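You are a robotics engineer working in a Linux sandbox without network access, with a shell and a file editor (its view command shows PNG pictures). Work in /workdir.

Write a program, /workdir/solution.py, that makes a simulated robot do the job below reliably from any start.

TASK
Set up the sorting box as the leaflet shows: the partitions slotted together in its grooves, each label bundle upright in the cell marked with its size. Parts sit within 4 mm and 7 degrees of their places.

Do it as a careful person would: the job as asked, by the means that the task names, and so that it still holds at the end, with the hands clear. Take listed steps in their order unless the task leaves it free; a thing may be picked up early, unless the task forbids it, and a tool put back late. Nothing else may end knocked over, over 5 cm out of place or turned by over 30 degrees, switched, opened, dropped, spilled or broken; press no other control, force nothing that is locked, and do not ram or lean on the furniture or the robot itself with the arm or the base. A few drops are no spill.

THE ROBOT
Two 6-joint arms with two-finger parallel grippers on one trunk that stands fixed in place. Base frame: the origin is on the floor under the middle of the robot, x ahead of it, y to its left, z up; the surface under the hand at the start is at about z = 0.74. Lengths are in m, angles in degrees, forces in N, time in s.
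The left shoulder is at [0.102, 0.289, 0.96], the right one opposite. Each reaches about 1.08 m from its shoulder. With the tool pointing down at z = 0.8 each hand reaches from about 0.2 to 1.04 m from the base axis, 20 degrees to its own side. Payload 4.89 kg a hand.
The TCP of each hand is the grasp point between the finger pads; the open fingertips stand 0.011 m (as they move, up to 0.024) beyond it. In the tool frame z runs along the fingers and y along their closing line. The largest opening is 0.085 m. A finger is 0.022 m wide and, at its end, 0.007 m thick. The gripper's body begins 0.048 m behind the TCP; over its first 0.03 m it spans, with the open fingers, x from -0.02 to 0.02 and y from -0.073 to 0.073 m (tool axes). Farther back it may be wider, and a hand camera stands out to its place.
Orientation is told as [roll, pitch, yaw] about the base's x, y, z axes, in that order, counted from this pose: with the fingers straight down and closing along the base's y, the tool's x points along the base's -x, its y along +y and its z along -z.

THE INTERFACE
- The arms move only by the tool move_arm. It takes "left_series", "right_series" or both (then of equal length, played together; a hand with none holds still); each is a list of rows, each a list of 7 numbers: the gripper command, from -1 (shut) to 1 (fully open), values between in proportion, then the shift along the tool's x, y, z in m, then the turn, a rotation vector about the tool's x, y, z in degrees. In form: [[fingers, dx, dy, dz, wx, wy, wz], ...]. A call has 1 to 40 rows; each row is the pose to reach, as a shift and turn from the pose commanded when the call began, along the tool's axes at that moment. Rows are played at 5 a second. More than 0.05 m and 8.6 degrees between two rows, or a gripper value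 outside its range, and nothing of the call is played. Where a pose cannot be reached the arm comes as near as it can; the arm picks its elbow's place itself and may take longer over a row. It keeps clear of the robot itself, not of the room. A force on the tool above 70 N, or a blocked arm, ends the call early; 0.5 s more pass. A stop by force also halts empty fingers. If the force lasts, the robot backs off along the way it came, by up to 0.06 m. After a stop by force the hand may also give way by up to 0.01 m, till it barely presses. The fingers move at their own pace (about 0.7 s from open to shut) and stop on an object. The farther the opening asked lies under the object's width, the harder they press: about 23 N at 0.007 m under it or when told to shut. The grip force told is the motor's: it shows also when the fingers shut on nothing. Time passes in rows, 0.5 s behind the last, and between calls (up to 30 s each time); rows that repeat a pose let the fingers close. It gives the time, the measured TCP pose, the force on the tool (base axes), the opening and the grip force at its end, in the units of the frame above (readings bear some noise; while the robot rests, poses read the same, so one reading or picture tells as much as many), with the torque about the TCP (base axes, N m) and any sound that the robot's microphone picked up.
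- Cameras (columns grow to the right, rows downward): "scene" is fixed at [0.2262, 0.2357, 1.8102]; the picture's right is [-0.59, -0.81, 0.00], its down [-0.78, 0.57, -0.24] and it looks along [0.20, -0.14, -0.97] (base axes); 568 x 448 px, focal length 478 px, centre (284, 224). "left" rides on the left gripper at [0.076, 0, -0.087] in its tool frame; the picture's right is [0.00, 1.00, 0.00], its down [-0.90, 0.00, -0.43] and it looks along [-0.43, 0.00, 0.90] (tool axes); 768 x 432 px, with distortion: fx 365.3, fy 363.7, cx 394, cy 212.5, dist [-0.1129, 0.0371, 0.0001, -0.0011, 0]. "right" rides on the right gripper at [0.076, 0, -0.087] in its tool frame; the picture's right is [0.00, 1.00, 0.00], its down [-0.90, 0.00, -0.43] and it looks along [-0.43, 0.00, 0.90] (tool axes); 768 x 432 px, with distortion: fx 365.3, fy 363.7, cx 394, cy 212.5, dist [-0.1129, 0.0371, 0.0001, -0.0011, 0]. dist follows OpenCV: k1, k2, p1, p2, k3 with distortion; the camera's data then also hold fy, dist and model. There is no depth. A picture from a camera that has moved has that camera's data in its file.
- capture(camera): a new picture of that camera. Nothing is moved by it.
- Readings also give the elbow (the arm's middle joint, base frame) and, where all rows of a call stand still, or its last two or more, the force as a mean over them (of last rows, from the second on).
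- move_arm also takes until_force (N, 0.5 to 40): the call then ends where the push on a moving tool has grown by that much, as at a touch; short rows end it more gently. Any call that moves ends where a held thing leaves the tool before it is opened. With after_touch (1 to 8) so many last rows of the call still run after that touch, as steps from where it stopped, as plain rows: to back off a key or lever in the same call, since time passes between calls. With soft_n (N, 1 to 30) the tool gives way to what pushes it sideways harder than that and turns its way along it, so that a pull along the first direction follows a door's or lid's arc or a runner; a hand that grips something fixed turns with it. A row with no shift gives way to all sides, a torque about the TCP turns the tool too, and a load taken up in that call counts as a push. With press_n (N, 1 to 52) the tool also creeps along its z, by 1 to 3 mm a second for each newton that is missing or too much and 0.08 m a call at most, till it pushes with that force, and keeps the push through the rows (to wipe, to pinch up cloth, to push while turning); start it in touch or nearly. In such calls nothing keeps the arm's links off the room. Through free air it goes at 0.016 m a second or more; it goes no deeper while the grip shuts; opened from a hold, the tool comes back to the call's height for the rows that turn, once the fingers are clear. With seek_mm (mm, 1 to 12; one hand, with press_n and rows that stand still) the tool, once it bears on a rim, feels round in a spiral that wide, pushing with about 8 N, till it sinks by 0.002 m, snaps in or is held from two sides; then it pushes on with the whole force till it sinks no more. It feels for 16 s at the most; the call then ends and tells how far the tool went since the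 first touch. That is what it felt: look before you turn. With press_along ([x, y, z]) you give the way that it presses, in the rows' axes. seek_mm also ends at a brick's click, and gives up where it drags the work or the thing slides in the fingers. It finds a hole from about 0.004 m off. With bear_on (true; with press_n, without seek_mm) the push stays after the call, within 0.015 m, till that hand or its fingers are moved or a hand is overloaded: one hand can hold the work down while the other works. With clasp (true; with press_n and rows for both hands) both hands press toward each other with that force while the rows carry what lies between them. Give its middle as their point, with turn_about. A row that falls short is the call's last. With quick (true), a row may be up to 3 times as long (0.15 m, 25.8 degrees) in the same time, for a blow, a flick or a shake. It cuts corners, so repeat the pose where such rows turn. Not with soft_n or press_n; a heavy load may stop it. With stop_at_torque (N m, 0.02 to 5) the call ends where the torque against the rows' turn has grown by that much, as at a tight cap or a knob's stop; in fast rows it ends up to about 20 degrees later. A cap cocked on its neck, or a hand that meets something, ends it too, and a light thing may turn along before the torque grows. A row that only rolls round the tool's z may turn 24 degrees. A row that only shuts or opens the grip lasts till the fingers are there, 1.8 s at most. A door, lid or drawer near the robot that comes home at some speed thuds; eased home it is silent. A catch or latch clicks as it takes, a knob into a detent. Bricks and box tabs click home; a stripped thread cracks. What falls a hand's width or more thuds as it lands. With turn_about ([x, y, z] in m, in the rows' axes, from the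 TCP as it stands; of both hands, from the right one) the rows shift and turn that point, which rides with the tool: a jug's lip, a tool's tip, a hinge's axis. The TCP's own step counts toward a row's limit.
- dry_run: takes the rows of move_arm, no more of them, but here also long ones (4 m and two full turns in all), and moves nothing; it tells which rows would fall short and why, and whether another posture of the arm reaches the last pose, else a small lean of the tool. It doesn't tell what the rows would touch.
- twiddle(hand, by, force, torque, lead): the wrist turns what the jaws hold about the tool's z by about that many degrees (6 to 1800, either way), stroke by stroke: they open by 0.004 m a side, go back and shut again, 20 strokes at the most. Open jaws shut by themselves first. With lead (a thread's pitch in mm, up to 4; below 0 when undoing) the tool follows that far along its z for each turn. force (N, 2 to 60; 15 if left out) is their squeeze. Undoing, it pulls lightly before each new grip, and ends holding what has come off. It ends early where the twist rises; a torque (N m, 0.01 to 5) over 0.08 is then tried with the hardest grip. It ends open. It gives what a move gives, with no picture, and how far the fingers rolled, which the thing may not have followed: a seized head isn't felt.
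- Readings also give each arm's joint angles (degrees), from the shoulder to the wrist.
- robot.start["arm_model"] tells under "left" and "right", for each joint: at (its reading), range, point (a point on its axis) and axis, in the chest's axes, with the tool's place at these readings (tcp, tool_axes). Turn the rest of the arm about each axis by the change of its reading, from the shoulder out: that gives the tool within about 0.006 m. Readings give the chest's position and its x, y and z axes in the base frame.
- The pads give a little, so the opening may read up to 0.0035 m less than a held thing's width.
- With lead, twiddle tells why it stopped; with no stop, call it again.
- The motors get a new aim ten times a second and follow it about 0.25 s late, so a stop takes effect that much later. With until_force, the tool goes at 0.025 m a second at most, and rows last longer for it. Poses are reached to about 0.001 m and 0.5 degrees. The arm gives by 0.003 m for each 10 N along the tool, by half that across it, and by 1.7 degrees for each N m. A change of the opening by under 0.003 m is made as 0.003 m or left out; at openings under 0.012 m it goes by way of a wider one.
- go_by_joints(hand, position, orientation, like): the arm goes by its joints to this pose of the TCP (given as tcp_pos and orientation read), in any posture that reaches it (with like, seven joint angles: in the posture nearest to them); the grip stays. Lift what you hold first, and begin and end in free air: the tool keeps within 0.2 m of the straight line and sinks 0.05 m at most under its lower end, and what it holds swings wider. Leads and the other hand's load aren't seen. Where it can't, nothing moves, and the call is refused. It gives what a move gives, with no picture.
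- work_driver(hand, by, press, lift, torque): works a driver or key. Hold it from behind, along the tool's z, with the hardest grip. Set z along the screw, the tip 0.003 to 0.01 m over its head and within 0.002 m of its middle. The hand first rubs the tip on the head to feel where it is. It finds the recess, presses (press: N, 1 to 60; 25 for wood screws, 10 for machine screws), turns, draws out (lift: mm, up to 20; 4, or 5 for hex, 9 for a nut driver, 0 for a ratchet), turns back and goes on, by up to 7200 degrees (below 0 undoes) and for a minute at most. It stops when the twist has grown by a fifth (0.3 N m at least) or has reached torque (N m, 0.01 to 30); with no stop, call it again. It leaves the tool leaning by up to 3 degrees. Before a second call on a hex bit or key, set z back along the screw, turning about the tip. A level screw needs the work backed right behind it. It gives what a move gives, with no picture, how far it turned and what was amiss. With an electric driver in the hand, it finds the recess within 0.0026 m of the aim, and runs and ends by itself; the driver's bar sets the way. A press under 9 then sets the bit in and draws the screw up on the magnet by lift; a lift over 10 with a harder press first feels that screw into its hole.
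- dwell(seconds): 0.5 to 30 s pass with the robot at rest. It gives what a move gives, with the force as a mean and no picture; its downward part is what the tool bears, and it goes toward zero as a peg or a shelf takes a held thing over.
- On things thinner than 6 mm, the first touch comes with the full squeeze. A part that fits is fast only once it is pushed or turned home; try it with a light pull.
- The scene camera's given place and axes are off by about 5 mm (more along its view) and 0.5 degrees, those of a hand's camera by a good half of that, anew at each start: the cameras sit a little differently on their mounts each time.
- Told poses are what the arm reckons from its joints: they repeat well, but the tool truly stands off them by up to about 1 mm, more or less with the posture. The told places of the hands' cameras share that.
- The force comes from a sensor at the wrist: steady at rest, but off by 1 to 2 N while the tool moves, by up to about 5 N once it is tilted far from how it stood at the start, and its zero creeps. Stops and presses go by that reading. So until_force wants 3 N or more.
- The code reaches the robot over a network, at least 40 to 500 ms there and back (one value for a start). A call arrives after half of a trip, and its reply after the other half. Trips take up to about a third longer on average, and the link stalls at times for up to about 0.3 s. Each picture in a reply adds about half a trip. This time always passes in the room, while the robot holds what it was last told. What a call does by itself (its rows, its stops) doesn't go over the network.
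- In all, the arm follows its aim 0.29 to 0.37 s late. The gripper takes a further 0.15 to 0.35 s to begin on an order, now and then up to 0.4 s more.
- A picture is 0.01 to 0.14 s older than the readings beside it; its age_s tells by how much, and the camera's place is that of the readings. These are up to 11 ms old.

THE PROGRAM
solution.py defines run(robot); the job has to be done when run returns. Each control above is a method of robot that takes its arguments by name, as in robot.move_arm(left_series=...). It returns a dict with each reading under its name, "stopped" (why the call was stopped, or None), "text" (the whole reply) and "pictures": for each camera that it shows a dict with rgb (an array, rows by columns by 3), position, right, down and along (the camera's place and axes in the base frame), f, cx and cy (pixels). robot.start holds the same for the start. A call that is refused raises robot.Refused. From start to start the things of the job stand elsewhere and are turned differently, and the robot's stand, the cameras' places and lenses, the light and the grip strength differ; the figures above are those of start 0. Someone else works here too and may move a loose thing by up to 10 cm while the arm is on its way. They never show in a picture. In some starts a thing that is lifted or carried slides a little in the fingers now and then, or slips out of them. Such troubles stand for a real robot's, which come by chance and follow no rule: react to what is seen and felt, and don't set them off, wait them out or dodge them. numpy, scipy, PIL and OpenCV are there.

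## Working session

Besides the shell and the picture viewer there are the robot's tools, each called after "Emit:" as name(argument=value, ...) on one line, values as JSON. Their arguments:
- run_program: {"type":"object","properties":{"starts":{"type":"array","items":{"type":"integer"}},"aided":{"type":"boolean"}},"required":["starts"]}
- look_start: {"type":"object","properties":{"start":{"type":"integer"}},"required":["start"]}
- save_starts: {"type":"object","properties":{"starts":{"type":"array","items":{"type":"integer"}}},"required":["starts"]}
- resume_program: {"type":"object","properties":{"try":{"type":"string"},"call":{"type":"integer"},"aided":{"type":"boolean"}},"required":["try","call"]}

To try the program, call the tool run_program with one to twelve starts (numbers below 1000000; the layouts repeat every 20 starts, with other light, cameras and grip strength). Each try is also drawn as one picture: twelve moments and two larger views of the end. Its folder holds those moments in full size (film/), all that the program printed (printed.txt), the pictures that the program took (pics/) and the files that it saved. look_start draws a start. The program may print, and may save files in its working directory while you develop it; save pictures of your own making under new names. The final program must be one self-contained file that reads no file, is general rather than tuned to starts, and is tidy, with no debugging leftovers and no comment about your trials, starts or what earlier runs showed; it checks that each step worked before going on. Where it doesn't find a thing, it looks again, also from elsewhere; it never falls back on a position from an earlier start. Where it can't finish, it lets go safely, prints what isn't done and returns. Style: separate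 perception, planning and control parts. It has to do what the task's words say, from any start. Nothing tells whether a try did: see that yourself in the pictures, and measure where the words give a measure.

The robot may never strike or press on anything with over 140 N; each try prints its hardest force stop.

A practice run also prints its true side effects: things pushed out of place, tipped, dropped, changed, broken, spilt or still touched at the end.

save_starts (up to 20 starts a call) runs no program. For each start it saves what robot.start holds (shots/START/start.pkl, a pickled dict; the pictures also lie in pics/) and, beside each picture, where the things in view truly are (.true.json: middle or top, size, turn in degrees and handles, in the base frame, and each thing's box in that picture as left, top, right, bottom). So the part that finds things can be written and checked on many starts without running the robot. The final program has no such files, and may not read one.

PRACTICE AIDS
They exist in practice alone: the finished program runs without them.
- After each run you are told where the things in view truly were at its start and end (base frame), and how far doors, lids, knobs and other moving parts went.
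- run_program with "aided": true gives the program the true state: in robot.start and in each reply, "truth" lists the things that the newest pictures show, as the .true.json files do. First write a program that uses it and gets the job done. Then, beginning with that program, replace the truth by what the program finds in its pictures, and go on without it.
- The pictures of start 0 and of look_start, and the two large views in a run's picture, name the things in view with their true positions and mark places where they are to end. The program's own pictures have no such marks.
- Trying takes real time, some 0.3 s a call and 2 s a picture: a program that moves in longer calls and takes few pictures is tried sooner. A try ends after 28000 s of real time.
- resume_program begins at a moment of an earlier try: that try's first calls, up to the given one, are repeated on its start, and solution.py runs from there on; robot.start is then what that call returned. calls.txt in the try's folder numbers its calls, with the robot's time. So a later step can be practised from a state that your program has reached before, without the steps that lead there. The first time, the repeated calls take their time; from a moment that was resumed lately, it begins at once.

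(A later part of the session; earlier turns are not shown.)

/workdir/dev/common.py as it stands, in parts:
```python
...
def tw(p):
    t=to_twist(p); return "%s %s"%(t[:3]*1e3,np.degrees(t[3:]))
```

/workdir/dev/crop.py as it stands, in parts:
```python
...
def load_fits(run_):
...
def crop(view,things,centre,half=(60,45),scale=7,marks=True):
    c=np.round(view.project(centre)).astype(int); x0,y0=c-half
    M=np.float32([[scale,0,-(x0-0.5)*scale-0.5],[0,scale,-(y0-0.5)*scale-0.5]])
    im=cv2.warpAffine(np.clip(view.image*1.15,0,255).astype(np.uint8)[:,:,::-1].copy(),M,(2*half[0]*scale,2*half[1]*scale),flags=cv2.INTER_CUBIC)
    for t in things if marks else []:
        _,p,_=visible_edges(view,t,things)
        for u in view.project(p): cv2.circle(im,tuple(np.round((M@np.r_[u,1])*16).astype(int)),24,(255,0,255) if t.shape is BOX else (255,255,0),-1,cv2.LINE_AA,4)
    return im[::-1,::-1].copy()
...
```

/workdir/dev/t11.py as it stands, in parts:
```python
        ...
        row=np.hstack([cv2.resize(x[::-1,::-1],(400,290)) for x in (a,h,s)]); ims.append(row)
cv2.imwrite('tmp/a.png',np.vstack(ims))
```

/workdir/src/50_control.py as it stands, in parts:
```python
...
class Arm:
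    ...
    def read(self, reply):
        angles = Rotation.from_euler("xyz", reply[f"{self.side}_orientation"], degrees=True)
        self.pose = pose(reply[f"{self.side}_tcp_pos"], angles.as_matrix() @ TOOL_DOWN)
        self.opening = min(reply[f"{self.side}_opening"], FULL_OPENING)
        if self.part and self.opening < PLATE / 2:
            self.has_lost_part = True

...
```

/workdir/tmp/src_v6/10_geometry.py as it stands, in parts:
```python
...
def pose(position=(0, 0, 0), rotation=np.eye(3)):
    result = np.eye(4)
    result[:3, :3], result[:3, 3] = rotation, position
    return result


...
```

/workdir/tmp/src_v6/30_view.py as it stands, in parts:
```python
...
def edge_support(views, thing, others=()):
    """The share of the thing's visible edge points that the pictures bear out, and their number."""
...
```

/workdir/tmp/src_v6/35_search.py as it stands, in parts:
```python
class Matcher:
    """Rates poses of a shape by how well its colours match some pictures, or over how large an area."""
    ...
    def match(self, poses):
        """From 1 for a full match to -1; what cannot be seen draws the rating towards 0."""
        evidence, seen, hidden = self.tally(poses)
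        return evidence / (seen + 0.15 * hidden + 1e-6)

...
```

```bash
cd /workdir && cat src/50_control.py src/55_lookout.py
```

```text
# ======================================================================================
# Control
# ======================================================================================

class Mishap(Exception):
    """A step has not turned out as planned."""


class Arm:
    """One arm with its gripper and camera; aim is the pose that it was last told to take."""

    def __init__(self, robot, side):
        self.robot, self.side, self.camera = robot, side, Camera()
        self.part, self.grasp, self.has_lost_part = None, None, False
        self.read(robot.start)
        self.aim, self.grip = self.pose, FULL_OPENING

    def read(self, reply):
        angles = Rotation.from_euler("xyz", reply[f"{self.side}_orientation"], degrees=True)
        self.pose = pose(reply[f"{self.side}_tcp_pos"], angles.as_matrix() @ TOOL_DOWN)
        self.opening = min(reply[f"{self.side}_opening"], FULL_OPENING)
        if self.part and self.opening < PLATE / 2:
            self.has_lost_part = True

    def catch_up(self):
        """Reads the arm anew: a hard stop of the other one may have moved it."""
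        self.read(self.robot.dwell(seconds=0.5))
        if gap(self.aim, self.pose)[0] > 3 * MM:
            self.aim = self.pose

    @property
    def solid(self):
        return self.pose, gripper_blocks(self.opening)

    @property
    def load(self):
        """The held part at its present place."""
        return self.part.at(self.pose @ self.grasp.hold)

    def hold(self, part, grasp=None):
        """Notes what the hand holds from now on."""
        for thing, held in ((self.part, False), (part, True)):
            if thing:
                thing.held = held
        self.part, self.grasp, self.has_lost_part = part, grasp, False

    # ---- rows

    def path(self, targets, step, degrees):
        """Poses from the aim through the targets, the way round that keeps the wrist in its range."""
        def state(tool):
            yaw = heading(tool[:3, 3] - SHOULDERS[self.side]) + wrist_angle(tool, self.side)
            return np.r_[tool[:3, 3], lean_and_yaw(tool)[0], yaw]

        states = []
        for start, end in itertools.pairwise(map(state, (self.aim, *targets))):
            shift, lean, yaw = map(np.linalg.norm, np.split(end - start, (3, 6)))
            count = max(shift / step, (lean + yaw) / degrees)
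            states += list(np.linspace(start, end, int(np.ceil(count)) + 1)[1:])
        return [pose(s[:3], turn(s[3:6], 1) @ tool_rotation(s[6])) for s in states]

    def series(self, poses):
        """Poses as the rows of a call; their turn goes on smoothly beyond half a circle."""
        twists = [to_twist(inverse(self.aim) @ p) for p in poses]
        for before, twist in itertools.pairwise(twists):
            if np.linalg.norm(twist[3:] - before[3:]) > np.pi:
                twist[3:] -= 2 * np.pi * unit(twist[3:])
        fingers = 2 * float(self.grip) / FULL_OPENING - 1
        rows = [[fingers, *twist[:3].tolist(), *np.degrees(twist[3:]).tolist()] for twist in twists]
        return {f"{self.side}_series": rows}

    def play(self, poses, **options):
        """Sends poses as rows. Tells whether the hand got to the last one unhindered."""
        for first in range(0, len(poses), 21):
            batch = poses[first:first + 21]
            reply = self.robot.move_arm(**self.series(batch), **options)
            self.read(reply)
            distance, angle = gap(batch[-1], self.pose)
            hindered = reply["stopped"] or distance > 0.02 or angle > 5
            self.aim = self.pose if hindered else batch[-1]
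            slipped = "left the tool" in (reply["stopped"] or "")
            if self.part and (slipped or self.has_lost_part):
                self.has_lost_part = True
                raise Mishap(f"the {self.part.name} has slipped out of the fingers")
            if reply["stopped"] and not slipped and "until_force" not in options:
                raise Mishap(f"the {self.side} arm was stopped on its way")
            if hindered:
                return False
        self.aim = self.aim @ from_twist(0.15 * to_twist(inverse(self.aim) @ self.pose))
        return distance < 3 * MM and angle < 2

    # ---- motions

    def move(self, *targets, step=0.04, degrees=8, **options):
        return self.play(self.path(targets, step, degrees) + [targets[-1]] * 2, **options)

    def feel(self, *targets, step=3 * MM, force=5):
        """Moves slowly and stops at a touch. Tells whether it got there without one."""
        return self.move(*targets, step=step, degrees=1.5, until_force=force)

    def stops_to(self, target, height):
        """Up to the height, across, and down to the target."""
        return [raised(p, max(0, height - p[2, 3])) for p in (self.aim, target)] + [target]

    def travel(self, target, height=0):
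        """Goes through free air, and makes up for the drift of a long way. Tells if it got there."""
        arrived = self.move(*self.stops_to(target, height))
        if 2 * MM < gap(self.pose, target)[0] < 0.02:
            self.aim = pose(self.pose[:3, 3], self.aim[:3, :3])
            arrived = self.move(target)
        return arrived

    def reaches(self, target, height=0):
        """Whether the arm could travel to a pose; nothing moves."""
        poses = self.path(self.stops_to(target, height), 0.1, 30) + [target]
        return "fall short" not in self.robot.dry_run(**self.series(poses))["text"]

    def rise(self, height):
        """Goes straight up to a height, gently at first."""
        for top, step in ((min(height, self.aim[2, 3] + 0.02), 0.005), (height, 0.02)):
            if top > self.aim[2, 3] + 2 * MM:
                self.move(raised(self.aim, top - self.aim[2, 3]), step=step)

        self.grip = min(opening, FULL_OPENING)
        self.play([self.aim] * 5)

    def let_go(self, opening, distance=APPROACH):
        """Opens and draws the fingers back."""
        self.hold(None)
        self.set_grip(opening)
        self.move(backed(self.aim, distance), step=0.01)

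    def close_on(self, place, grasp):
        """Brings the open fingers round a part in this pose and shuts them. Tells if they have it."""
        tool = place @ inverse(grasp.hold)
        touched = not self.feel(backed(tool, -grasp.sink), step=4 * MM)
        if gap(self.pose, tool)[0] < 2.5 * MM + grasp.sink:
            if touched:
                self.move(backed(self.aim, 1.5 * MM))
            self.set_grip(0)
            if max(grasp.width - 5 * MM, PLATE / 2) < self.opening < grasp.width + 4 * MM:
                return True
        self.let_go(grasp.opening)
        return False


# ======================================================================================
# Looking
# ======================================================================================

class GiveUp(Exception):
    """The job cannot be finished."""


class Lookout:
    """Brings the hands' cameras to where they see what the scene needs to know."""

    def __init__(self, robot, scene, arm, helper):
        self.robot, self.scene, self.arm, self.helper = robot, scene, arm, helper

    def travel_height(self, arm):
        """The height of the TCP at which the hand and its load pass over everything."""
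        reach = np.linalg.norm(apply(arm.grasp.hold, arm.part.shape.corners), axis=1).max() if arm.part else 0
        return self.scene.level + max(TRAVEL_HEIGHT, TALLEST + 0.01 + reach)

    def park(self, arm):
        """Takes an arm out of the other one's way."""
        if gap(arm.aim, PARKING[arm.side])[0] > 0.02:
            arm.travel(PARKING[arm.side], self.travel_height(arm))

    def bring_helper(self):
        """Points the right hand's camera at the box."""
        self.helper.travel(eye_pose(self.scene.box.pose[:3, 3] + (0.19, -0.27, 0.21), 125, -35))

    def view(self, arm, hiding=()):
        picture = self.robot.capture(camera=arm.side)["pictures"][arm.side]
        return View(picture, arm.camera, [self.arm.solid, self.helper.solid, *hiding])

    def view_from(self, tool):
        """A picture of the left hand's camera from this tool pose."""
        arm = self.arm
        arm.grip = arm.grip if arm.part else FULL_OPENING
        arm.travel(tool, tool[2, 3])
        return self.view(arm, [arm.load.solid] if arm.part else [])

    def views_round(self, tool, count):
        """Pictures with the hand rolled to one wrist angle after another; the last is from this pose."""
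        rolls = np.copysign(1, wrist_angle(tool)) * np.array([0, 80, 160, -65])
        return [self.view_from(tool @ pose(rotation=turn(Z, roll))) for roll in rolls[count - 1::-1]]

    def pose_over(self, place, yaw):
        """A tool pose over a place, or towards the box from it as far as the arm's reach demands."""
        centre = raised(self.scene.box.pose, TRAVEL_HEIGHT)[:3, 3]
        offset = np.minimum(place - centre, MAT_REACH * X + Y) * (1, 1, 0)
        for share in (1, 0.7, 0.4):
            tools = [pose(centre + share * offset, tool_rotation(yaw + k)) for k in (0, 180)]
            tool = min(tools, key=lambda t: abs(wrist_angle(t)))
            if self.arm.reaches(tool):
                break
        return tool

    # ---- the whole work place

    def find_box(self):
        """Looks for the box from high up. Gives the view that shows it."""
        self.park(self.helper)
        for x, y in ((0.47, 0), (0.42, 0.2), (0.42, -0.15), (0.55, 0.05)):
            view = self.view_from(eye_pose(np.array([x, y, 1.25]), 0, 25))
            if self.scene.seek_box([view], square((x + 0.025, y), (0.275, 0.35))):
                return view
        raise GiveUp("the box is not to be found")

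    def get_ready(self):
        """Calibrates both cameras on the box and finds the things. Tells if that worked."""
        views = [self.find_box()]
        views += [self.view_from(tool) for tool in survey_poses(self.scene.box.pose[:3, 3])]
        if not self.scene.calibrate(views):
            return False
        self.scene.take_stock(views[:5] + views[-1:])
        own = self.view_from(self.pose_over(self.scene.box.middle, -90))
        self.bring_helper()
        return self.scene.track_box([own]) and self.scene.calibrate([self.view(self.helper)])

    def survey(self):
        """Looks over the whole work place and finds all things anew."""
        views = [self.find_box()]
        poses = survey_poses(self.scene.box.pose[:3, 3])
        views += [self.view_from(tool) for tool in poses[:4] + poses[-1:]]
        self.scene.track_box(views)
        self.scene.take_stock(views)

    def search_for(self, part):
        """Surveys, and then looks closely at one place after another until the part is found."""
        part.pose = None
        self.survey()
        if part.pose is not None and self.look_at(part):
            return
        part.pose = None
        for x, y in itertools.product((0, -0.12, 0.12, -0.24), (0, 0.14, -0.14, -0.26, 0.26)):
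            place = self.scene.box.middle + (x, y, 0)
            views = self.views_round(self.pose_over(place, 0), 3)
            if self.scene.seek_fallen(views, part, square(place, 0.08)):
                return
        raise GiveUp(f"the {part.name} is not to be found")

    # ---- single things

    def views_of(self, part, count):
        """Close pictures of the place where a part is thought to be."""
        self.park(self.helper)
        axes = part.pose[:3, :3].T
        yaw = heading(axes[0] if abs(axes[0, 2]) < 0.7 else axes[1])
        return self.views_round(self.pose_over(part.middle, yaw), count)

    def look_round(self, part):
        """Looks for a part all round its place. Tells if it was found."""
        views = self.views_of(part, 4)
        self.scene.track_box(views)
        return self.scene.seek_fallen(views, part, square(part.middle, 0.1))

    def look_at(self, part):
        """Looks closely at a part, and round its place if it is not there. Tells if it was found."""
        return self.scene.track(self.views_of(part, 2), part, SURE) or self.look_round(part)

    def view_box(self):
        """Pictures of both cameras, with the helper at its post, that show the box where it was."""
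        views = [self.view(self.arm), self.view(self.helper)]
        if not self.scene.track_box(views, [self.arm.load] if self.arm.part else []):
            raise Mishap("the box is not where it was")
        return views

    def measure_load(self):
        """Finds with both cameras where the box is and how the left hand holds its part."""
        arm, load = self.arm, self.arm.load
        if not self.scene.track_held(self.view_box(), load, arm.grasp.hold[1, :3]):
            raise Mishap(f"the {load.name} does not sit in the fingers as it did")
        arm.grasp = arm.grasp._replace(hold=inverse(arm.pose) @ load.pose)

    def measure_offer(self, taking):
        """Finds how the right hand holds a partition, from the side of the left hand's grasp."""
        helper, load = self.helper, self.helper.load
        views = self.views_round(backed(load.pose @ inverse(taking.hold), 0.1), 2)
        if not self.scene.track_offered(views, load, backed(helper.pose, -fingertip(helper.opening))):
            raise Mishap(f"the {load.name} does not sit in the right hand as it should")
        helper.grasp = helper.grasp._replace(hold=inverse(helper.pose) @ load.pose)

    def inspect(self):
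        """Looks into the box from all sides. Tells whether every part is in its seat."""
        self.park(self.helper)
        views = self.views_round(self.pose_over(self.scene.box.middle, 0), 4)
        scene = self.scene
        if not (scene.track_box(views) and all([scene.track(views, part) for part in scene.parts])):
            self.survey()
        return all(map(scene.is_seated, scene.parts))
```

```bash
cd /workdir && cat src/60_job.py; cat dev/debug.py
```

```text
# ======================================================================================
# The job
# ======================================================================================

class Job:
    """The left arm puts the parts in while the right one watches; that one also helps to fetch them."""

    def __init__(self, robot):
        self.scene = Scene()
        self.arms = self.arm, self.helper = Arm(robot, "left"), Arm(robot, "right")
        self.lookout = Lookout(robot, self.scene, self.arm, self.helper)
        self.failed = collections.defaultdict(list)    # the holds that came to nothing, by part
        self.cleared = set()    # parts, each with a bundle that was moved out of its way
        self.entries = 0    # tries to put the held part in
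        self.troubled = False

    def make_way_for(self, arm):
        self.lookout.park(self.helper if arm is self.arm else self.arm)

    def planner(self, arm):
        self.make_way_for(arm)
        reaches = functools.partial(arm.reaches, height=self.lookout.travel_height(arm))
        return Planner(self.scene, arm.side, reaches, self.failed)

    def rise(self, arm):
        arm.rise(self.lookout.travel_height(arm))

    # ---- handling

    def pick(self, arm, part, grasp):
        """Takes a part and lifts it."""
        tool = backed(part.pose @ inverse(grasp.hold), APPROACH)
        arm.grip = grasp.opening
        above = raised(tool, max(0, self.scene.level + TALLEST - lowest_point(tool, grasp.opening)))
        arrived = arm.travel(above, self.lookout.travel_height(arm))
        if arrived and above[2, 3] > tool[2, 3]:
            arrived = arm.feel(tool)
        if not (arrived and arm.close_on(part.pose, grasp)):
            self.failed[part.name].append(grasp.hold)
            raise Mishap(f"the fingers have missed the {part.name}")
        arm.hold(part, squared(grasp))
        self.rise(arm)

    def set_down(self, arm, rest, anyway=False):
        """Puts the held part down in a pose on the mat, or anyway on whatever it meets there."""
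        part, tool, height = arm.part, rest @ inverse(arm.grasp.hold), self.lookout.travel_height(arm)
        if not arm.travel(raised(tool, height - tool[2, 3]), height):
            raise Mishap(f"the {arm.side} arm does not reach the place for the {part.name}")
        if arm.feel(raised(tool, 0.012), step=5 * MM, force=4) or gap(arm.pose, tool)[0] < 0.015:
            arm.feel(raised(tool, -8 * MM), step=2 * MM, force=4)
        elif not anyway:
            raise Mishap(f"something is in the way of the {part.name}")
        part.pose = rest
        arm.let_go(arm.grasp.opening)
        self.rise(arm)

    def put_aside(self, arm):
        """Puts the held part down wherever there is room."""
        rest = next(self.planner(arm).rests(arm.part, arm.grasp, ATTITUDES), None)
        if rest is None:
            raise Mishap(f"there is no room to put the {arm.part.name} down")
        self.set_down(arm, rest, anyway=True)

    def offer(self):
        """Holds out the right hand's partition. Gives the grasp with which the left hand can take it."""
        helper = self.helper
        for _ in range(3):
            place, grasp = handover(helper.part, helper.grasp)
            if grasp is None:
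                break
            self.make_way_for(helper)
            helper.travel(place @ inverse(helper.grasp.hold), self.lookout.travel_height(helper))
            self.lookout.measure_offer(grasp)
            room = clearance(helper.load.pose @ inverse(grasp.hold), grasp.opening, [helper.solid])
            if gap(place, helper.load.pose)[1] < 12 and room > 2 * MM:
                return grasp
        raise Mishap(f"there is no room for both hands on the {helper.part.name}")

    def hand_over(self):
        """Passes a partition from the right hand to the left one."""
        arm, helper, part = self.arm, self.helper, self.helper.part
        grasp = self.offer()
        arm.grip, place = grasp.opening, helper.load.pose
        if not (arm.move(backed(place @ inverse(grasp.hold), APPROACH)) and arm.close_on(place, grasp)):
            raise Mishap(f"the left hand has missed the {part.name}")
        helper.let_go(helper.grasp.width + 10 * MM, 0.12)
        arm.hold(part, grasp)

    def tool_for(self, place):
        """The left hand's pose that puts its part at a place in the box's axes."""
        return self.scene.box.pose @ place @ inverse(self.arm.grasp.hold)

    def enter(self, seat):
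        """Lowers the left hand's part into its seat, looking after each stage. Tells if it went in."""
        arm, scene, part = self.arm, self.scene, self.arm.part
        for number, stage in enumerate(entry_stages(part)):
            arrived = arm.feel(*(self.tool_for(seat @ step) for step in stage), step=2 * MM)
            self.lookout.measure_load()
            actual = inverse(scene.box.pose @ seat) @ arm.load.pose
            if not arrived or is_caught(part, actual, stage[-1]):
                return False
            if number and not part.is_bundle:
                seat = seat @ pose(X * actual[0, 3])    # lengthwise, the groove now knows best
        opening = arm.grasp.width + 10 * MM
        height = release_height(scene, part, self.tool_for(seat), opening)
        arm.feel(self.tool_for(raised(seat, height or -1 * MM)), force=8)
        if arm.pose[2, 3] > self.tool_for(seat)[2, 3] + height + 2.5 * MM:
            return False
        part.pose = scene.box.pose @ seat
        arm.let_go(opening)
        return True

    def insert(self):
        """Carries the left hand's part to the box, puts it in and takes the hand away."""
        arm, part = self.arm, self.arm.part
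        seat = choose_seat(self.scene, part, arm.grasp.hold)
        hover = seat @ entry_stages(part)[0][0]
        self.make_way_for(arm)
        arm.travel(raised(self.tool_for(hover), 0.012), self.lookout.travel_height(arm))
        self.lookout.bring_helper()
        for _ in range(6):
            if self.enter(seat):
                self.rise(arm)
                return
            arm.rise(self.tool_for(hover)[2, 3])
        raise Mishap(f"the {part.name} does not go in")

    # ---- steps

    def find_move(self, part, choose):
        """The move that is chosen for a part by the first arm that has one."""
        return next(filter(None, (choose(self.planner(arm), part) for arm in self.arms)), None)

    def make_move(self, part, move):
        arm = self.arm if move.side == "left" else self.helper
        self.make_way_for(arm)
        self.pick(arm, part, move.grasp)
        if move.rest is not None:
            self.set_down(arm, move.rest)
        elif arm is self.helper:
            self.hand_over()

    def clear_round(self, part):
        """Moves a bundle away that stands close to a part. Tells if there was one to move."""
        for other in obstacles(self.scene, part):
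            if (part, other) not in self.cleared and self.lookout.look_at(other):
                move = self.find_move(other, Planner.move_aside)
                if move:
                    self.make_move(other, move)
                    self.cleared.add((part, other))
                    return True
        return False

    def fetch(self, part):
        """Does the next thing that it takes to get a part into the left hand, fit for the box."""
        if part.pose is None or not self.lookout.look_at(part):
            self.lookout.search_for(part)
        if not self.scene.is_seated(part):
            move = self.find_move(part, Planner.move) or self.find_move(part, Planner.move_aside)
            if move and move.grasp.cost < AWKWARD or not self.clear_round(part):
                if not move:
                    raise Mishap(f"there is no room to take the {part.name}")
                self.make_move(part, move)

    def check(self, part):
        """Finds out where a part is that was let go of or has fallen."""
        if not self.lookout.look_round(part):
            self.lookout.search_for(part)

    def recover(self):
        """Gets the hands clear after a mishap, and finds what has fallen or moved."""
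        for arm in self.arms:
            arm.catch_up()
        fallen = [arm.part for arm in self.arms if arm.has_lost_part]
        for arm in self.arms:
            if arm.has_lost_part:
                self.scene.note_fall(arm.part, arm.load.pose)
                arm.hold(None)
            self.rise(arm)
        for part in fallen:
            self.check(part)
        if not fallen:
            self.lookout.survey()
        if self.helper.part:
            self.put_aside(self.helper)

    def advance(self, part):
        """Takes the next step that brings a part to its seat. Tells if it is there."""
        arm = self.arm
        from_above = arm.part is part and arm.grasp.hold[2, 2] < -0.85
        if from_above and self.entries < 2:
            self.entries += 1
            self.insert()
            if not self.scene.track(self.lookout.view_box(), part):
                self.check(part)
        elif arm.part:
            self.put_aside(arm)
        elif not self.scene.is_seated(part):
            self.entries = 0
            self.fetch(part)
        return self.scene.is_seated(part)

    def persist(self, step, tries):
        """Repeats a step until it tells that its work is done, and gets over mishaps on the way."""
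        for _ in range(tries):
            try:
                if self.troubled:
                    self.recover()
                    self.troubled = False
                if step():
                    return True
            except Mishap as mishap:
                print(f"Trying again: {mishap}.")
                self.troubled = True
        return False

    def install(self, part):
        """Works on a part until it is in its seat. The job can go on without a bundle."""
        try:
            if not self.persist(functools.partial(self.advance, part), 16):
                raise GiveUp(f"the {part.name} could not be put in")
        except GiveUp as reason:
            if not part.is_bundle:
                raise
            print(f"Going on for now: {reason}.")

    def do(self):
        if not self.persist(self.lookout.get_ready, 3):
            raise GiveUp("the box is not seen well enough")
        for _ in range(3):
            for part in self.scene.parts:
                self.install(part)
            if self.persist(self.lookout.inspect, 1):
                return
        raise GiveUp("not all parts are in their seats")

    def finish(self):
        """Puts down what the hands still hold and takes them away from the work."""
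        for arm in self.arms:
            with contextlib.suppress(Mishap):
                if arm.part:
                    self.rise(arm)
                    self.put_aside(arm)
            with contextlib.suppress(Mishap):
                if arm.part:
                    arm.feel(raised(arm.aim, self.scene.level - arm.aim[2, 3]))
            with contextlib.suppress(Mishap):
                if arm.part:
                    arm.let_go(arm.grasp.opening)
                self.lookout.park(arm)


def run(robot):
    job = Job(robot)
    try:
        job.do()
    except (GiveUp, robot.Refused) as reason:
        print(f"Giving up: {reason}.")
    job.finish()
    missing = [part.name for part in job.scene.parts if not job.scene.is_seated(part)]
    print("Not in place: " + ", ".join(missing) if missing else "All parts are in their places.")


# ---------------------------------------------------------------- development hooks
import time as _time, pickle as _pickle, traceback as _tb
np.set_printoptions(precision=1, suppress=True, linewidth=200)
_LOG = open("log.txt", "w"); _N = [0]; _JOB = [None]; _T = [0.0]; _CALLS = []
def _log(*a): print("%6.1f" % _T[0], *a, file=_LOG, flush=True)
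def _tw(p):
    t = to_twist(p); return "%s %s" % (t[:3] * 1e3, np.degrees(t[3:]))
def _draw(views, things, tag):
    ims = []
    for view in views:
        im = np.clip(view.image, 0, 255).astype(np.uint8)[:, :, ::-1].copy()
        for t in things:
            if t is None or t.pose is None: continue
            _, p, _ = visible_edges(view, t, _JOB[0].scene.others(t))
            for u in view.project(p): cv2.circle(im, tuple(np.round(u * 16).astype(int)), 8, (255, 0, 255), -1, cv2.LINE_AA, 4)
        ims.append(im[::-1, ::-1])
    while len(ims) % 2: ims.append(ims[0] * 0)
    _N[0] += 1
    cv2.imwrite("dbg_%03d_%s.jpg" % (_N[0], tag), np.vstack([np.hstack(ims[i:i + 2]) for i in range(0, len(ims), 2)]))
    return "dbg%d" % _N[0]
def _wrap(owner, name, after=None, before=None):
    f = getattr(owner, name) if not isinstance(owner, dict) else owner[name]
    def g(*a, **k):
        if before: before(*a, **k)
        r = f(*a, **k)
        if after: after(r, *a, **k)
        return r
    if isinstance(owner, dict): owner[name] = g
    else: setattr(owner, name, g)
def _keep(kind, r, views, thing, others, *rest):
    _CALLS.append(dict(kind=kind, t=_T[0], views=[(v.n, v.pose, v.hands, v.camera.gains) for v in views], name=thing.name, racked=thing.shape in RACKED.values(), pose=thing.pose,
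                       others=[(o.name, o.shape is HOLDERS[LONG], o.pose) for o in others], rest=rest, found=r[0] and r[0].pose, q=r[1]))
_G = globals()
_wrap(_G, "follow", lambda r, v, t, *a: (_log("   follow", t.name, "q%.2f" % r[1], _tw(inverse(t.pose) @ r[0].pose)), _keep("follow", r, v, t, *a)))
_wrap(_G, "search", lambda r, v, t, *a: (_log("   search", t.name, "q%.2f" % r[1], r[0] and _tw(r[0].pose)), _keep("search", r, v, t, *a)))
_wrap(_G, "search_fallen", lambda r, v, t, *a: (_log("   search_fallen", t.name, "q%.2f" % r[1], r[0] and _tw(r[0].pose), _draw(v, [r[0]], "fallen")), _keep("fallen", r, v, t, *a)))
_wrap(Planner, "move", lambda r, s, p: _log("  plan", s.side, p.name, r and ("grasp", _tw(r.grasp.hold), round(r.grasp.width * 1e3), round(r.grasp.opening * 1e3), "cost %.1f" % r.grasp.cost, r.rest is not None and _tw(r.rest))))
_wrap(_G, "release_height", lambda r, *a: _log("  release height %.1f" % (r * 1e3)))
_wrap(Scene, "calibrate", lambda r, s, v: _log("  calibrate", r, "fix", _tw(v[0].camera.fix), "box", _tw(s.box.pose), edge_support(v, s.box, s.others(s.box))))
_wrap(Scene, "take_stock", lambda r, s, v: _log("  stock", _draw(v, [s.box] + s.others(s.box), "stock"), "missing", [p.name for p in s.parts if p.pose is None]))
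_wrap(Scene, "track_held", lambda r, s, v, p, c: _log("  held vs seat", r, _tw(inverse(s.seat_of(p)) @ p.pose), _draw(v, [s.box, p], "held")))
_wrap(Scene, "track", lambda r, s, v, p, *a: len(v) <= 4 and p.pose is not None and _log("  track", p.name, r, "seated", s.is_seated(p), _tw(inverse(s.seat_of(p)) @ p.pose), _draw(v, [p], "track") if len(v) <= 2 or not r else ""))
_STATES = []
def _state(s, p):
    sc = s.scene; _STATES.append(dict(t=_T[0], side=s.side, part=p.name, box=sc.box.pose, parts=[q.pose for q in sc.parts], holders=[(h.shape is HOLDERS[LONG], h.pose) for h in sc.holders], overview=[(v.n, v.pose, v.hands, v.camera.gains) for v in sc.overview]))
_wrap(Planner, "move", None, _state)
_wrap(Lookout, "view", lambda r, s, *a: setattr(r, "n", s.robot.n))
_wrap(Mishap, "__init__", None, lambda s, *a: _log("MISHAP", *a))
for _o, _ns in ((Job, ("pick", "insert", "set_down", "install", "put_aside", "hand_over", "recover", "finish")), (Lookout, ("survey", "look_at", "look_round", "search_for", "inspect"))):
    for _n in _ns:
        _wrap(_o, _n, None, (lambda n: lambda s, *a, **k: _log(">", n, *[x.name if isinstance(x, Thing) else x.side for x in a if isinstance(x, (Thing, Arm))]))(_n))
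_SAB = {}; _PLAN = {}; _PHASE = [None]
def _sabotage(arm, k):
    """_PLAN[name] = (phase, share): opens the fingers on the way."""
    if arm.side != "left" or not arm.part or arm.part.name not in _PLAN or _PHASE[0] != "insert": return False
    phase, share = _PLAN[arm.part.name]; rows = k["left_series"]
    if (phase == "entry") != ("until_force" in k): return False
    del _PLAN[arm.part.name]; n = max(1, int(len(rows) * share)); wide = 2 * (arm.grasp.width + 0.012) / FULL_OPENING - 1
    tail = (rows + [rows[-1]] * 5)[n:n + 4]
    k["left_series"] = rows[:n] + [[wide, *r[1:]] for r in tail] + [[wide, *tail[-1][1:]]] * 3 + [[-1, *tail[-1][1:]]] * 6
    k.pop("until_force", None); print("SABOTAGE", arm.part.name, phase, round(share, 2)); return True
def _plan_sabotage(robot):
    rng = np.random.default_rng(int(abs(sum(robot.start["left_tcp_pos"]) + sum(robot.start["right_tcp_pos"])) * 1e4) + _SAB.get("seed", 0))
    for part in parts_in_order():
        if rng.random() < _SAB.get("bundle" if part.is_bundle else "partition", 0):
            _PLAN[part.name] = ("entry" if rng.random() < _SAB.get("entry", 0) else "carry", rng.uniform(*_SAB.get("share", (0, 0.8))))
    if rng.random() < _SAB.get("box", 0):
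        _MOVES[parts_in_order()[rng.integers(9)].name] = turn(Z, rng.uniform(0, 360)) @ X * rng.choice([0.008, 0.015, 0.025, 0.048, 0.07, 0.1])
_MOVES = {}
def _fake_move(job):
    shift = _MOVES.pop(job.arm.part.name, None)
    if shift is not None:
        job.scene.move_box(shifted(job.scene.box.pose, shift)); print("SABOTAGE box belief", job.arm.part.name, shift * 1e3); _log("SABOTAGE box belief", shift * 1e3)
_wrap(Job, "insert", None, _fake_move)
_wrap(Job, "insert", None, lambda s: _PHASE.__setitem__(0, "insert"))
_wrap(Job, "advance", None, lambda s, p: _PHASE.__setitem__(0, None))
_wrap(Job, "recover", None, lambda s: _PHASE.__setitem__(0, None))
class _Robot:
    def dwell(s, **k):
        s.n += 1; r = s.r.dwell(**k); _T[0] = r["time"]; return r
    def __init__(s, robot): s.r = robot; s.start = robot.start; s.Refused = robot.Refused; s.n = 0; s.caps = []
    def __getattr__(s, name): return getattr(s.r, name)
    def capture(s, **k):
        s.n += 1; r = s.r.capture(**k); j = _JOB[0]
        s.caps.append(dict(n=s.n, side=k["camera"], hands=[(a.pose, a.opening) for a in (j.arm, j.helper)]))
        _log("     #%d capture" % s.n, k["camera"]); return r
    def dry_run(s, **k):
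        s.n += 1; r = s.r.dry_run(**k)
        if "fall short" in r["text"]: _log("     #%d dry" % s.n, r["text"][:150])
        return r
    def move_arm(s, **k):
        side = "left" if "left_series" in k else "right"; arm = _JOB[0].arm if side == "left" else _JOB[0].helper
        dropped = _sabotage(arm, k)
        s.n += 1; r = s.r.move_arm(**k); _T[0] = r["time"]
        if dropped: r["stopped"] = "SABOTAGE drop"
        row = np.array(k[side + "_series"][-1]); aim = arm.aim @ from_twist(np.r_[row[1:4], np.radians(row[4:])]); arm.read(r)
        _log("     #%d %s rows %d%s at" % (s.n, side[0], len(k[side + "_series"]), " feel" * ("until_force" in k)), arm.pose[:3, 3] * 1e3, "off", _tw(inverse(aim) @ arm.pose), "op %.1f" % (arm.opening * 1e3),
             "F", np.array(r[side + "_contact_force"]), "j7 %.0f" % r[side + "_joint angles"][-1], (r["stopped"] or "")[:70], *["%s: %s" % (key, str(r[key])[:80]) for key in r if "sound" in key or "reach" in key or "heard" in key])
        return r
_wrap(Job, "__init__", lambda r, s, *a: _JOB.__setitem__(0, s))
_run = run
def run(robot):
    t0 = _time.process_time(); robot = _Robot(robot); _plan_sabotage(robot)
    try: _run(robot)
    except Exception: print(_tb.format_exc()[-1500:])
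    _pickle.dump(robot.caps, open("caps.pkl", "wb")); _pickle.dump(_CALLS, open("fits.pkl", "wb")); _pickle.dump(_STATES, open("states.pkl", "wb"))
    print("calls", robot.n, "pics", len(robot.caps), "cpu %.0f" % (_time.process_time() - t0))
```

```bash
cd /workdir && cat dev/common.py dev/crop.py dev/par.sh dev/kin.py dev/lg.sh dev/show.py; ls runs | tail -50; ls dev
```

```text
import sys,glob,pickle,time,os
os.chdir('/workdir')
exec(''.join(open(f).read() for f in sorted(glob.glob('/workdir/src/[0-9]*.py'))),globals())
np.set_printoptions(precision=2,suppress=True,linewidth=200)
DOWN_=np.diag([-1.,1,-1])
def toolpose(d,side='left'): return pose(d[side+'_tcp_pos'],Rotation.from_euler('xyz',d[side+'_orientation'],degrees=True).as_matrix()@DOWN_)
def load_survey(path,cam=None):
    S=pickle.load(open(path,'rb')); cam=cam or Camera()
    views=[View(d['pic'],cam,[(toolpose(d),gripper_blocks(min(d['left_opening'],0.085)))]) for d in S]
    T={}
    for d in S:
        for t in d['truth']:
            if 'centre' in t and 'yaw' in t: T[(t['name'],tuple(np.round(t['centre'],2)))]=t
    return views,list(T.values()),cam
def draw(view,things,scale=2,others=(),crop=None):
    im=cv2.resize(np.clip(view.image,0,255).astype(np.uint8)[:,:,::-1],None,fx=scale,fy=scale,interpolation=cv2.INTER_CUBIC)
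    for t in things:
        if t.pose is None: continue
        seen,p,_=visible_edges(view,t,[o for o in [*things,*others] if o.pose is not None])
        for u in view.project(p): cv2.circle(im,tuple(np.round(((u+0.5)*scale-0.5)*16).astype(int)),int(12),(255,0,255),-1,cv2.LINE_AA,4)
    return im[::-1,::-1].copy()
import json
def load_run(path,cams=None):
    """-> dict call number -> View"""
    cams=cams or {'left':Camera(),'right':Camera()}; out={}
    class Lazy(dict):
        def __missing__(s,n):
            c=caps[n]; f=sorted((g[:-5] for g in glob.glob(path+'/pics/*.json') if '/000_' not in g and 'true' not in g),key=lambda g:int(g.split('/')[-1].split('_')[0]))[list(caps).index(n)]
            pic=json.load(open(f+'.json')); pic['rgb']=cv2.imread(f+'.png')[:,:,::-1]
            s[n]=View(pic,cams[c['side']],[(p,gripper_blocks(o)) for p,o in c['hands']]); s[n].tool=c['hands'][0][0]; return s[n]
    caps={c['n']:c for c in pickle.load(open(path+'/caps.pkl','rb'))}
    return Lazy(),list(caps),cams
def tw(p):
    t=to_twist(p); return "%s %s"%(t[:3]*1e3,np.degrees(t[3:]))
# crop.py RUN index_of_fit... : big crops round a held/tracked thing with its fit drawn
exec(open('/workdir/dev/common.py').read())
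def shapes():
    d={p.name:p.shape for p in parts_in_order()}; d['box']=BOX; return d
def load_fits(run_):
    V,ns,cams=load_run(run_); F=pickle.load(open(run_+'/fits.pkl','rb')); S=shapes()
    def build(f):
        views=[]
        for n,p,h,g in f['views']:
            v=V[n]; v.pose=p; v.hands=h; v.camera.gains=g; views.append(v)
        others=[Thing(n,S.get(n) or HOLDERS[LONG if l else CROSS],p) for n,l,p in f['others']]
        shape=S[f['name']]; shape=RACKED[shape] if f['racked'] else shape
        return views,Thing(f['name'],shape,f['pose']),Thing(f['name'],shape,f['found']),others
    return F,build
def crop(view,things,centre,half=(60,45),scale=7,marks=True):
    c=np.round(view.project(centre)).astype(int); x0,y0=c-half
    M=np.float32([[scale,0,-(x0-0.5)*scale-0.5],[0,scale,-(y0-0.5)*scale-0.5]])
    im=cv2.warpAffine(np.clip(view.image*1.15,0,255).astype(np.uint8)[:,:,::-1].copy(),M,(2*half[0]*scale,2*half[1]*scale),flags=cv2.INTER_CUBIC)
    for t in things if marks else []:
        _,p,_=visible_edges(view,t,things)
        for u in view.project(p): cv2.circle(im,tuple(np.round((M@np.r_[u,1])*16).astype(int)),24,(255,0,255) if t.shape is BOX else (255,255,0),-1,cv2.LINE_AA,4)
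    return im[::-1,::-1].copy()
if __name__=='__main__':
    F,build=load_fits(sys.argv[1]); rows=[]
    for t in map(float,sys.argv[3:]):
        f=[f for f in F if abs(f['t']-t)<0.06 and f['name']!='box'][-1]
        views,_,found,others=build(f)
        rows.append(np.hstack([crop(v,[found]+others,apply(found.pose,np.zeros(3)),(80,60),5) for v in views[:2]]))
    cv2.imwrite(sys.argv[2],np.vstack(rows))
#!/bin/bash
export OMP_NUM_THREADS=1 OPENBLAS_NUM_THREADS=1
k=$1; f=$2; shift 2
python dev/t15.py $k "$f" 0 2 "$@" > tmp/o0.txt 2>&1 & python dev/t15.py $k "$f" 1 2 "$@" > tmp/o1.txt 2>&1; wait; sort -k1,1 -k2,2n tmp/o0.txt tmp/o1.txt
import numpy as np,pickle,sys
sys.path.insert(0,'/workdir')
src=''.join(open(f).read() for f in sorted(__import__('glob').glob('/workdir/src/[0-9]*.py')))
exec(src)
AM=pickle.load(open('/workdir/shots/3/start.pkl','rb'))['arm_model']
def fk(side,q):
    m=AM[side]; T=np.eye(4)
    for p,a,at,qi in zip(m['point'],m['axis'],m['at'],q):
        if np.any(a): T=T@pose(p)@pose(rotation=turn(unit(np.array(a)),qi-at))@pose(-np.array(p))
    return pose((0,0,0.96))@T@pose(m['tcp'],Rotation.from_matrix(np.array(m['tool_axes']).T).as_matrix())
def ik(side,T,q0):
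    q=np.array(q0,float)
    for it in range(60):
        P=fk(side,q); e=to_twist(inverse(P)@T)
        if np.abs(e).max()<1e-5: break
        J=np.array([to_twist(inverse(P)@fk(side,q+np.eye(7)[i]*.01))/.01 for i in range(7)]).T
        d=np.linalg.lstsq(J,e,rcond=1e-6)[0]; q+=d*min(1,10/np.abs(d).max())
    return q
def track(side,T):
    q=np.array(AM[side]['at']); a=Arm.__new__(Arm); a.side=side; a.aim=fk(side,q)
    for p in a.path([T],0.05,10): q=ik(side,p,q)
    return q
if __name__=='__main__':
    np.set_printoptions(precision=0,suppress=True,linewidth=200)
    print(AM['right'])
    for lean in (27,45,55,65,90):
        for side,s in (('left',1),('right',-1)):
            for yaw in (-150,-90,0,90,150):
                R=turn(X,-s*lean)@tool_rotation(yaw); T=pose((0.45,s*0.03,1.02),R)
                q=track(side,T); print(lean,side,yaw,q,'approx',round(wrist_angle(T,side)))
#!/bin/bash
# condensed log: lg.sh dir [from_time] [to_time]   (env P = pattern, W = width)
awk -v a=${2:-0} -v b=${3:-99999} '$1>=a && $1<=b' $1/log.txt | grep -E "${P:-stopped|search|held vs|track|plan|release|MISHAP|> |calib|sound|stock|dry|reach}" | sed -E 's/ +/ /g; s/\[ /[/g; s/ \]/]/g; s/ partition//; s/bundle //; s/stopped in row ([0-9]+) \([a-z ]+\): the /STOP\1 /' | uniq | cut -c1-${W:-160}
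# show.py pklprefix out run@t ... : first views of fallen cases with the fit from the pickles
__name__='x'
exec(open('/workdir/dev/crop.py').read())
P={}
for g in glob.glob(sys.argv[1]+'*.pkl'): P.update(pickle.load(open(g,'rb')))
rows=[]; half=tuple(map(int,os.environ.get('HALF','150,100').split(','))); n=int(os.environ.get('N',3))
for a in sys.argv[3:]:
    run_,t=a.split('@'); t=float(t); F,build=load_fits('runs/'+run_)
    f=[f for f in F if abs(f['t']-t)<0.06 and f['name']!='box'and (f['kind']=='fallen' or os.environ.get('ANY'))][-1]
    views,thing,old,others=build(f); th=old.at(P.get((run_,t),old.pose)); ims=[]
    for v in (views*2)[:n]:
        c=np.round(v.project(old.middle)).astype(int); x0,y0=c-half; sc=1380/n/(2*half[0])
        M=np.float32([[sc,0,-(x0-0.5)*sc-0.5],[0,sc,-(y0-0.5)*sc-0.5]])
        im=cv2.warpAffine(np.clip(v.image*1.25,0,255).astype(np.uint8)[:,:,::-1].copy(),M,(int(1380/n),int(2*half[1]*sc)),flags=cv2.INTER_CUBIC)
        _,p,_=visible_edges(v,th,others)
        for u in v.project(p): cv2.circle(im,tuple(np.round((M@np.r_[u,1])*16).astype(int)),12,(255,255,0),-1,cv2.LINE_AA,4)
        ims.append(im[::-1,::-1])
    rows.append(np.hstack(ims))
cv2.imwrite(sys.argv[2],np.vstack(rows))
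011_start46
011_start54
012_start43
013_start43
014_start43
014_start44
014_start45
014_start46
014_start48
014_start54
015_start43
015_start44
015_start48
015_start57
016_start44
016_start48
016_start54
016_start61
017_start21
017_start26
017_start30
017_start33
018_start21
018_start30
018_start32
018_start38
019_start60
019_start62
019_start63
019_start65
019_start66
019_start67
019_start69
019_start71
019_start74
019_start75
019_start76
019_start79
020_start80
020_start82
020_start83
020_start85
020_start87
020_start88
020_start89
020_start91
020_start93
020_start95
020_start96
020_start97
base.py
build.sh
cal0.py
common.py
crop.py
crop2.py
debug.py
drops.py
faces.py
faces2.py
faces3.py
kin.py
lg.sh
mont.py
offs.py
par.sh
reachmap.py
show.py
t1.py
t10.py
t11.py
t12.py
t13.py
t14.py
t15.py
t16.py
t17.py
t18.py
t2.py
t3.py
t4.py
t5.py
t6.py
t7.py
t8.py
t9.py
unused.py
vis.py
```

```bash
cd /workdir && for d in runs/019_* runs/020_* runs/018_*; do echo -n "$d: "; grep "search long" $d/log.txt | awk '$1<80{printf "%s ", $5}'; echo; done
```

```text
runs/019_start60: q0.94 
runs/019_start62: q0.92 
runs/019_start63: q0.93 
runs/019_start65: q0.87 
runs/019_start66: q0.94 
runs/019_start67: q0.96 
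runs/019_start69: q0.96 
runs/019_start71: q0.92 
runs/019_start74: q0.93 
runs/019_start75: q0.97 
runs/019_start76: q0.92 
runs/019_start79: q0.95 
runs/020_start80: q0.99 
runs/020_start82: q0.80 
runs/020_start83: q0.95 
runs/020_start85: q0.88 
runs/020_start87: q0.98 
runs/020_start88: q0.72 
runs/020_start89: q0.91 
runs/020_start91: q0.99 
runs/020_start93: q0.73 
runs/020_start95: q0.69 q0.89 
runs/020_start96: q0.91 
runs/020_start97: q0.96 
runs/018_start21: q0.93 
runs/018_start30: q0.93 
runs/018_start32: q0.90 
runs/018_start38: q0.94 
```

```bash
cd /workdir && cat > dev/t19.py <<'EOF'
__name__='x'
exec(open('/workdir/dev/crop.py').read())
rows=[]
for run_ in sys.argv[1:]:
    F,build=load_fits('runs/'+run_)
    f=[f for f in F if f['kind']=='search' and f['name'].startswith('long') and f['racked']][0]
    views,thing,found,others=build(f)
    m=Matcher(views,found.shape,others)
    print(run_,'q%.2f'%f['q'],'col %.2f'%m.match(found.pose[None])[0],'edge',edge_support(views,found,others),tw(found.pose),views[0].camera.gains)
    for v in views:
        print('    ','col %.2f'%Matcher([v],found.shape,others).match(found.pose[None])[0],edge_support([v],found,others))
    rows.append(np.hstack([crop(v,[found],found.middle,(120,50),2,marks=k%2) for k,v in enumerate([views[3],views[3],views[4]])]))
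cv2.imwrite('tmp/a.png',np.vstack(rows))
EOF
OMP_NUM_THREADS=1 python dev/t19.py 020_start88 020_start93 020_start95 020_start82 020_start80
```

```text
020_start88 q0.72 col 0.47 edge (np.float64(0.8421052631578947), 1672) [504.61 119.9  748.33] [ 0.07 -0.09 90.11] [0.86 0.94 1.04]
     col 0.56 (np.float64(0.8421052631578947), 361)
     col 0.88 (np.float64(0.7781456953642384), 302)
     col 0.49 (np.float64(0.9832402234636871), 179)
     col 0.21 (np.float64(0.8784722222222222), 288)
     col 0.52 (np.float64(0.8518518518518519), 270)
     col 0.14 (np.float64(0.7720588235294118), 272)
020_start93 q0.73 col 0.47 edge (np.float64(0.8558262014483212), 1519) [554.36 168.62 749.56] [-0.05  0.06 90.05] [0.92 0.95 1.  ]
     col 0.45 (np.float64(0.8059701492537313), 201)
     col 0.90 (np.float64(0.7947019867549668), 302)
     col 0.51 (np.float64(1.0), 178)
     col 0.47 (np.float64(0.8923611111111112), 288)
     col 0.40 (np.float64(0.8851851851851852), 270)
     col -0.02 (np.float64(0.8), 280)
020_start95 q0.69 col 0.40 edge (np.float64(0.8388235294117647), 1700) [506.19 167.94 749.27] [-0.18 -0.12 89.97] [0.86 0.91 1.02]
     col 0.89 (np.float64(0.8393351800554016), 361)
     col 0.91 (np.float64(0.7649006622516556), 302)
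     col 0.50 (np.float64(1.0), 174)
     col 0.03 (np.float64(0.7777777777777778), 288)
     col 0.17 (np.float64(0.8644688644688645), 273)
     col -0.04 (np.float64(0.8543046357615894), 302)
020_start82 q0.80 col 0.64 edge (np.float64(0.8263598326359832), 1434) [605.23 168.25 749.1 ] [ 0.    0.28 89.89] [0.92 1.   1.14]
     col 0.28 (np.float64(0.9142857142857143), 140)
     col 0.82 (np.float64(0.7019867549668874), 302)
     col 0.64 (np.float64(0.9883040935672515), 171)
     col 0.65 (np.float64(0.7638888888888888), 288)
     col 0.68 (np.float64(0.8731884057971014), 276)
     col 0.71 (np.float64(0.8365758754863813), 257)
020_start80 q0.99 col 0.95 edge (np.float64(0.8753799392097265), 1645) [504.62 216.28 748.03] [-0.16  0.06 89.95] [0.99 1.03 1.11]
     col 1.00 (np.float64(0.8559556786703602), 361)
     col 0.98 (np.float64(0.8344370860927153), 302)
     col 0.90 (np.float64(0.9512195121951219), 164)
     col 1.00 (np.float64(0.9690721649484536), 291)
     col 0.92 (np.float64(0.7902621722846442), 267)
     col 0.91 (np.float64(0.8846153846153846), 260)
```

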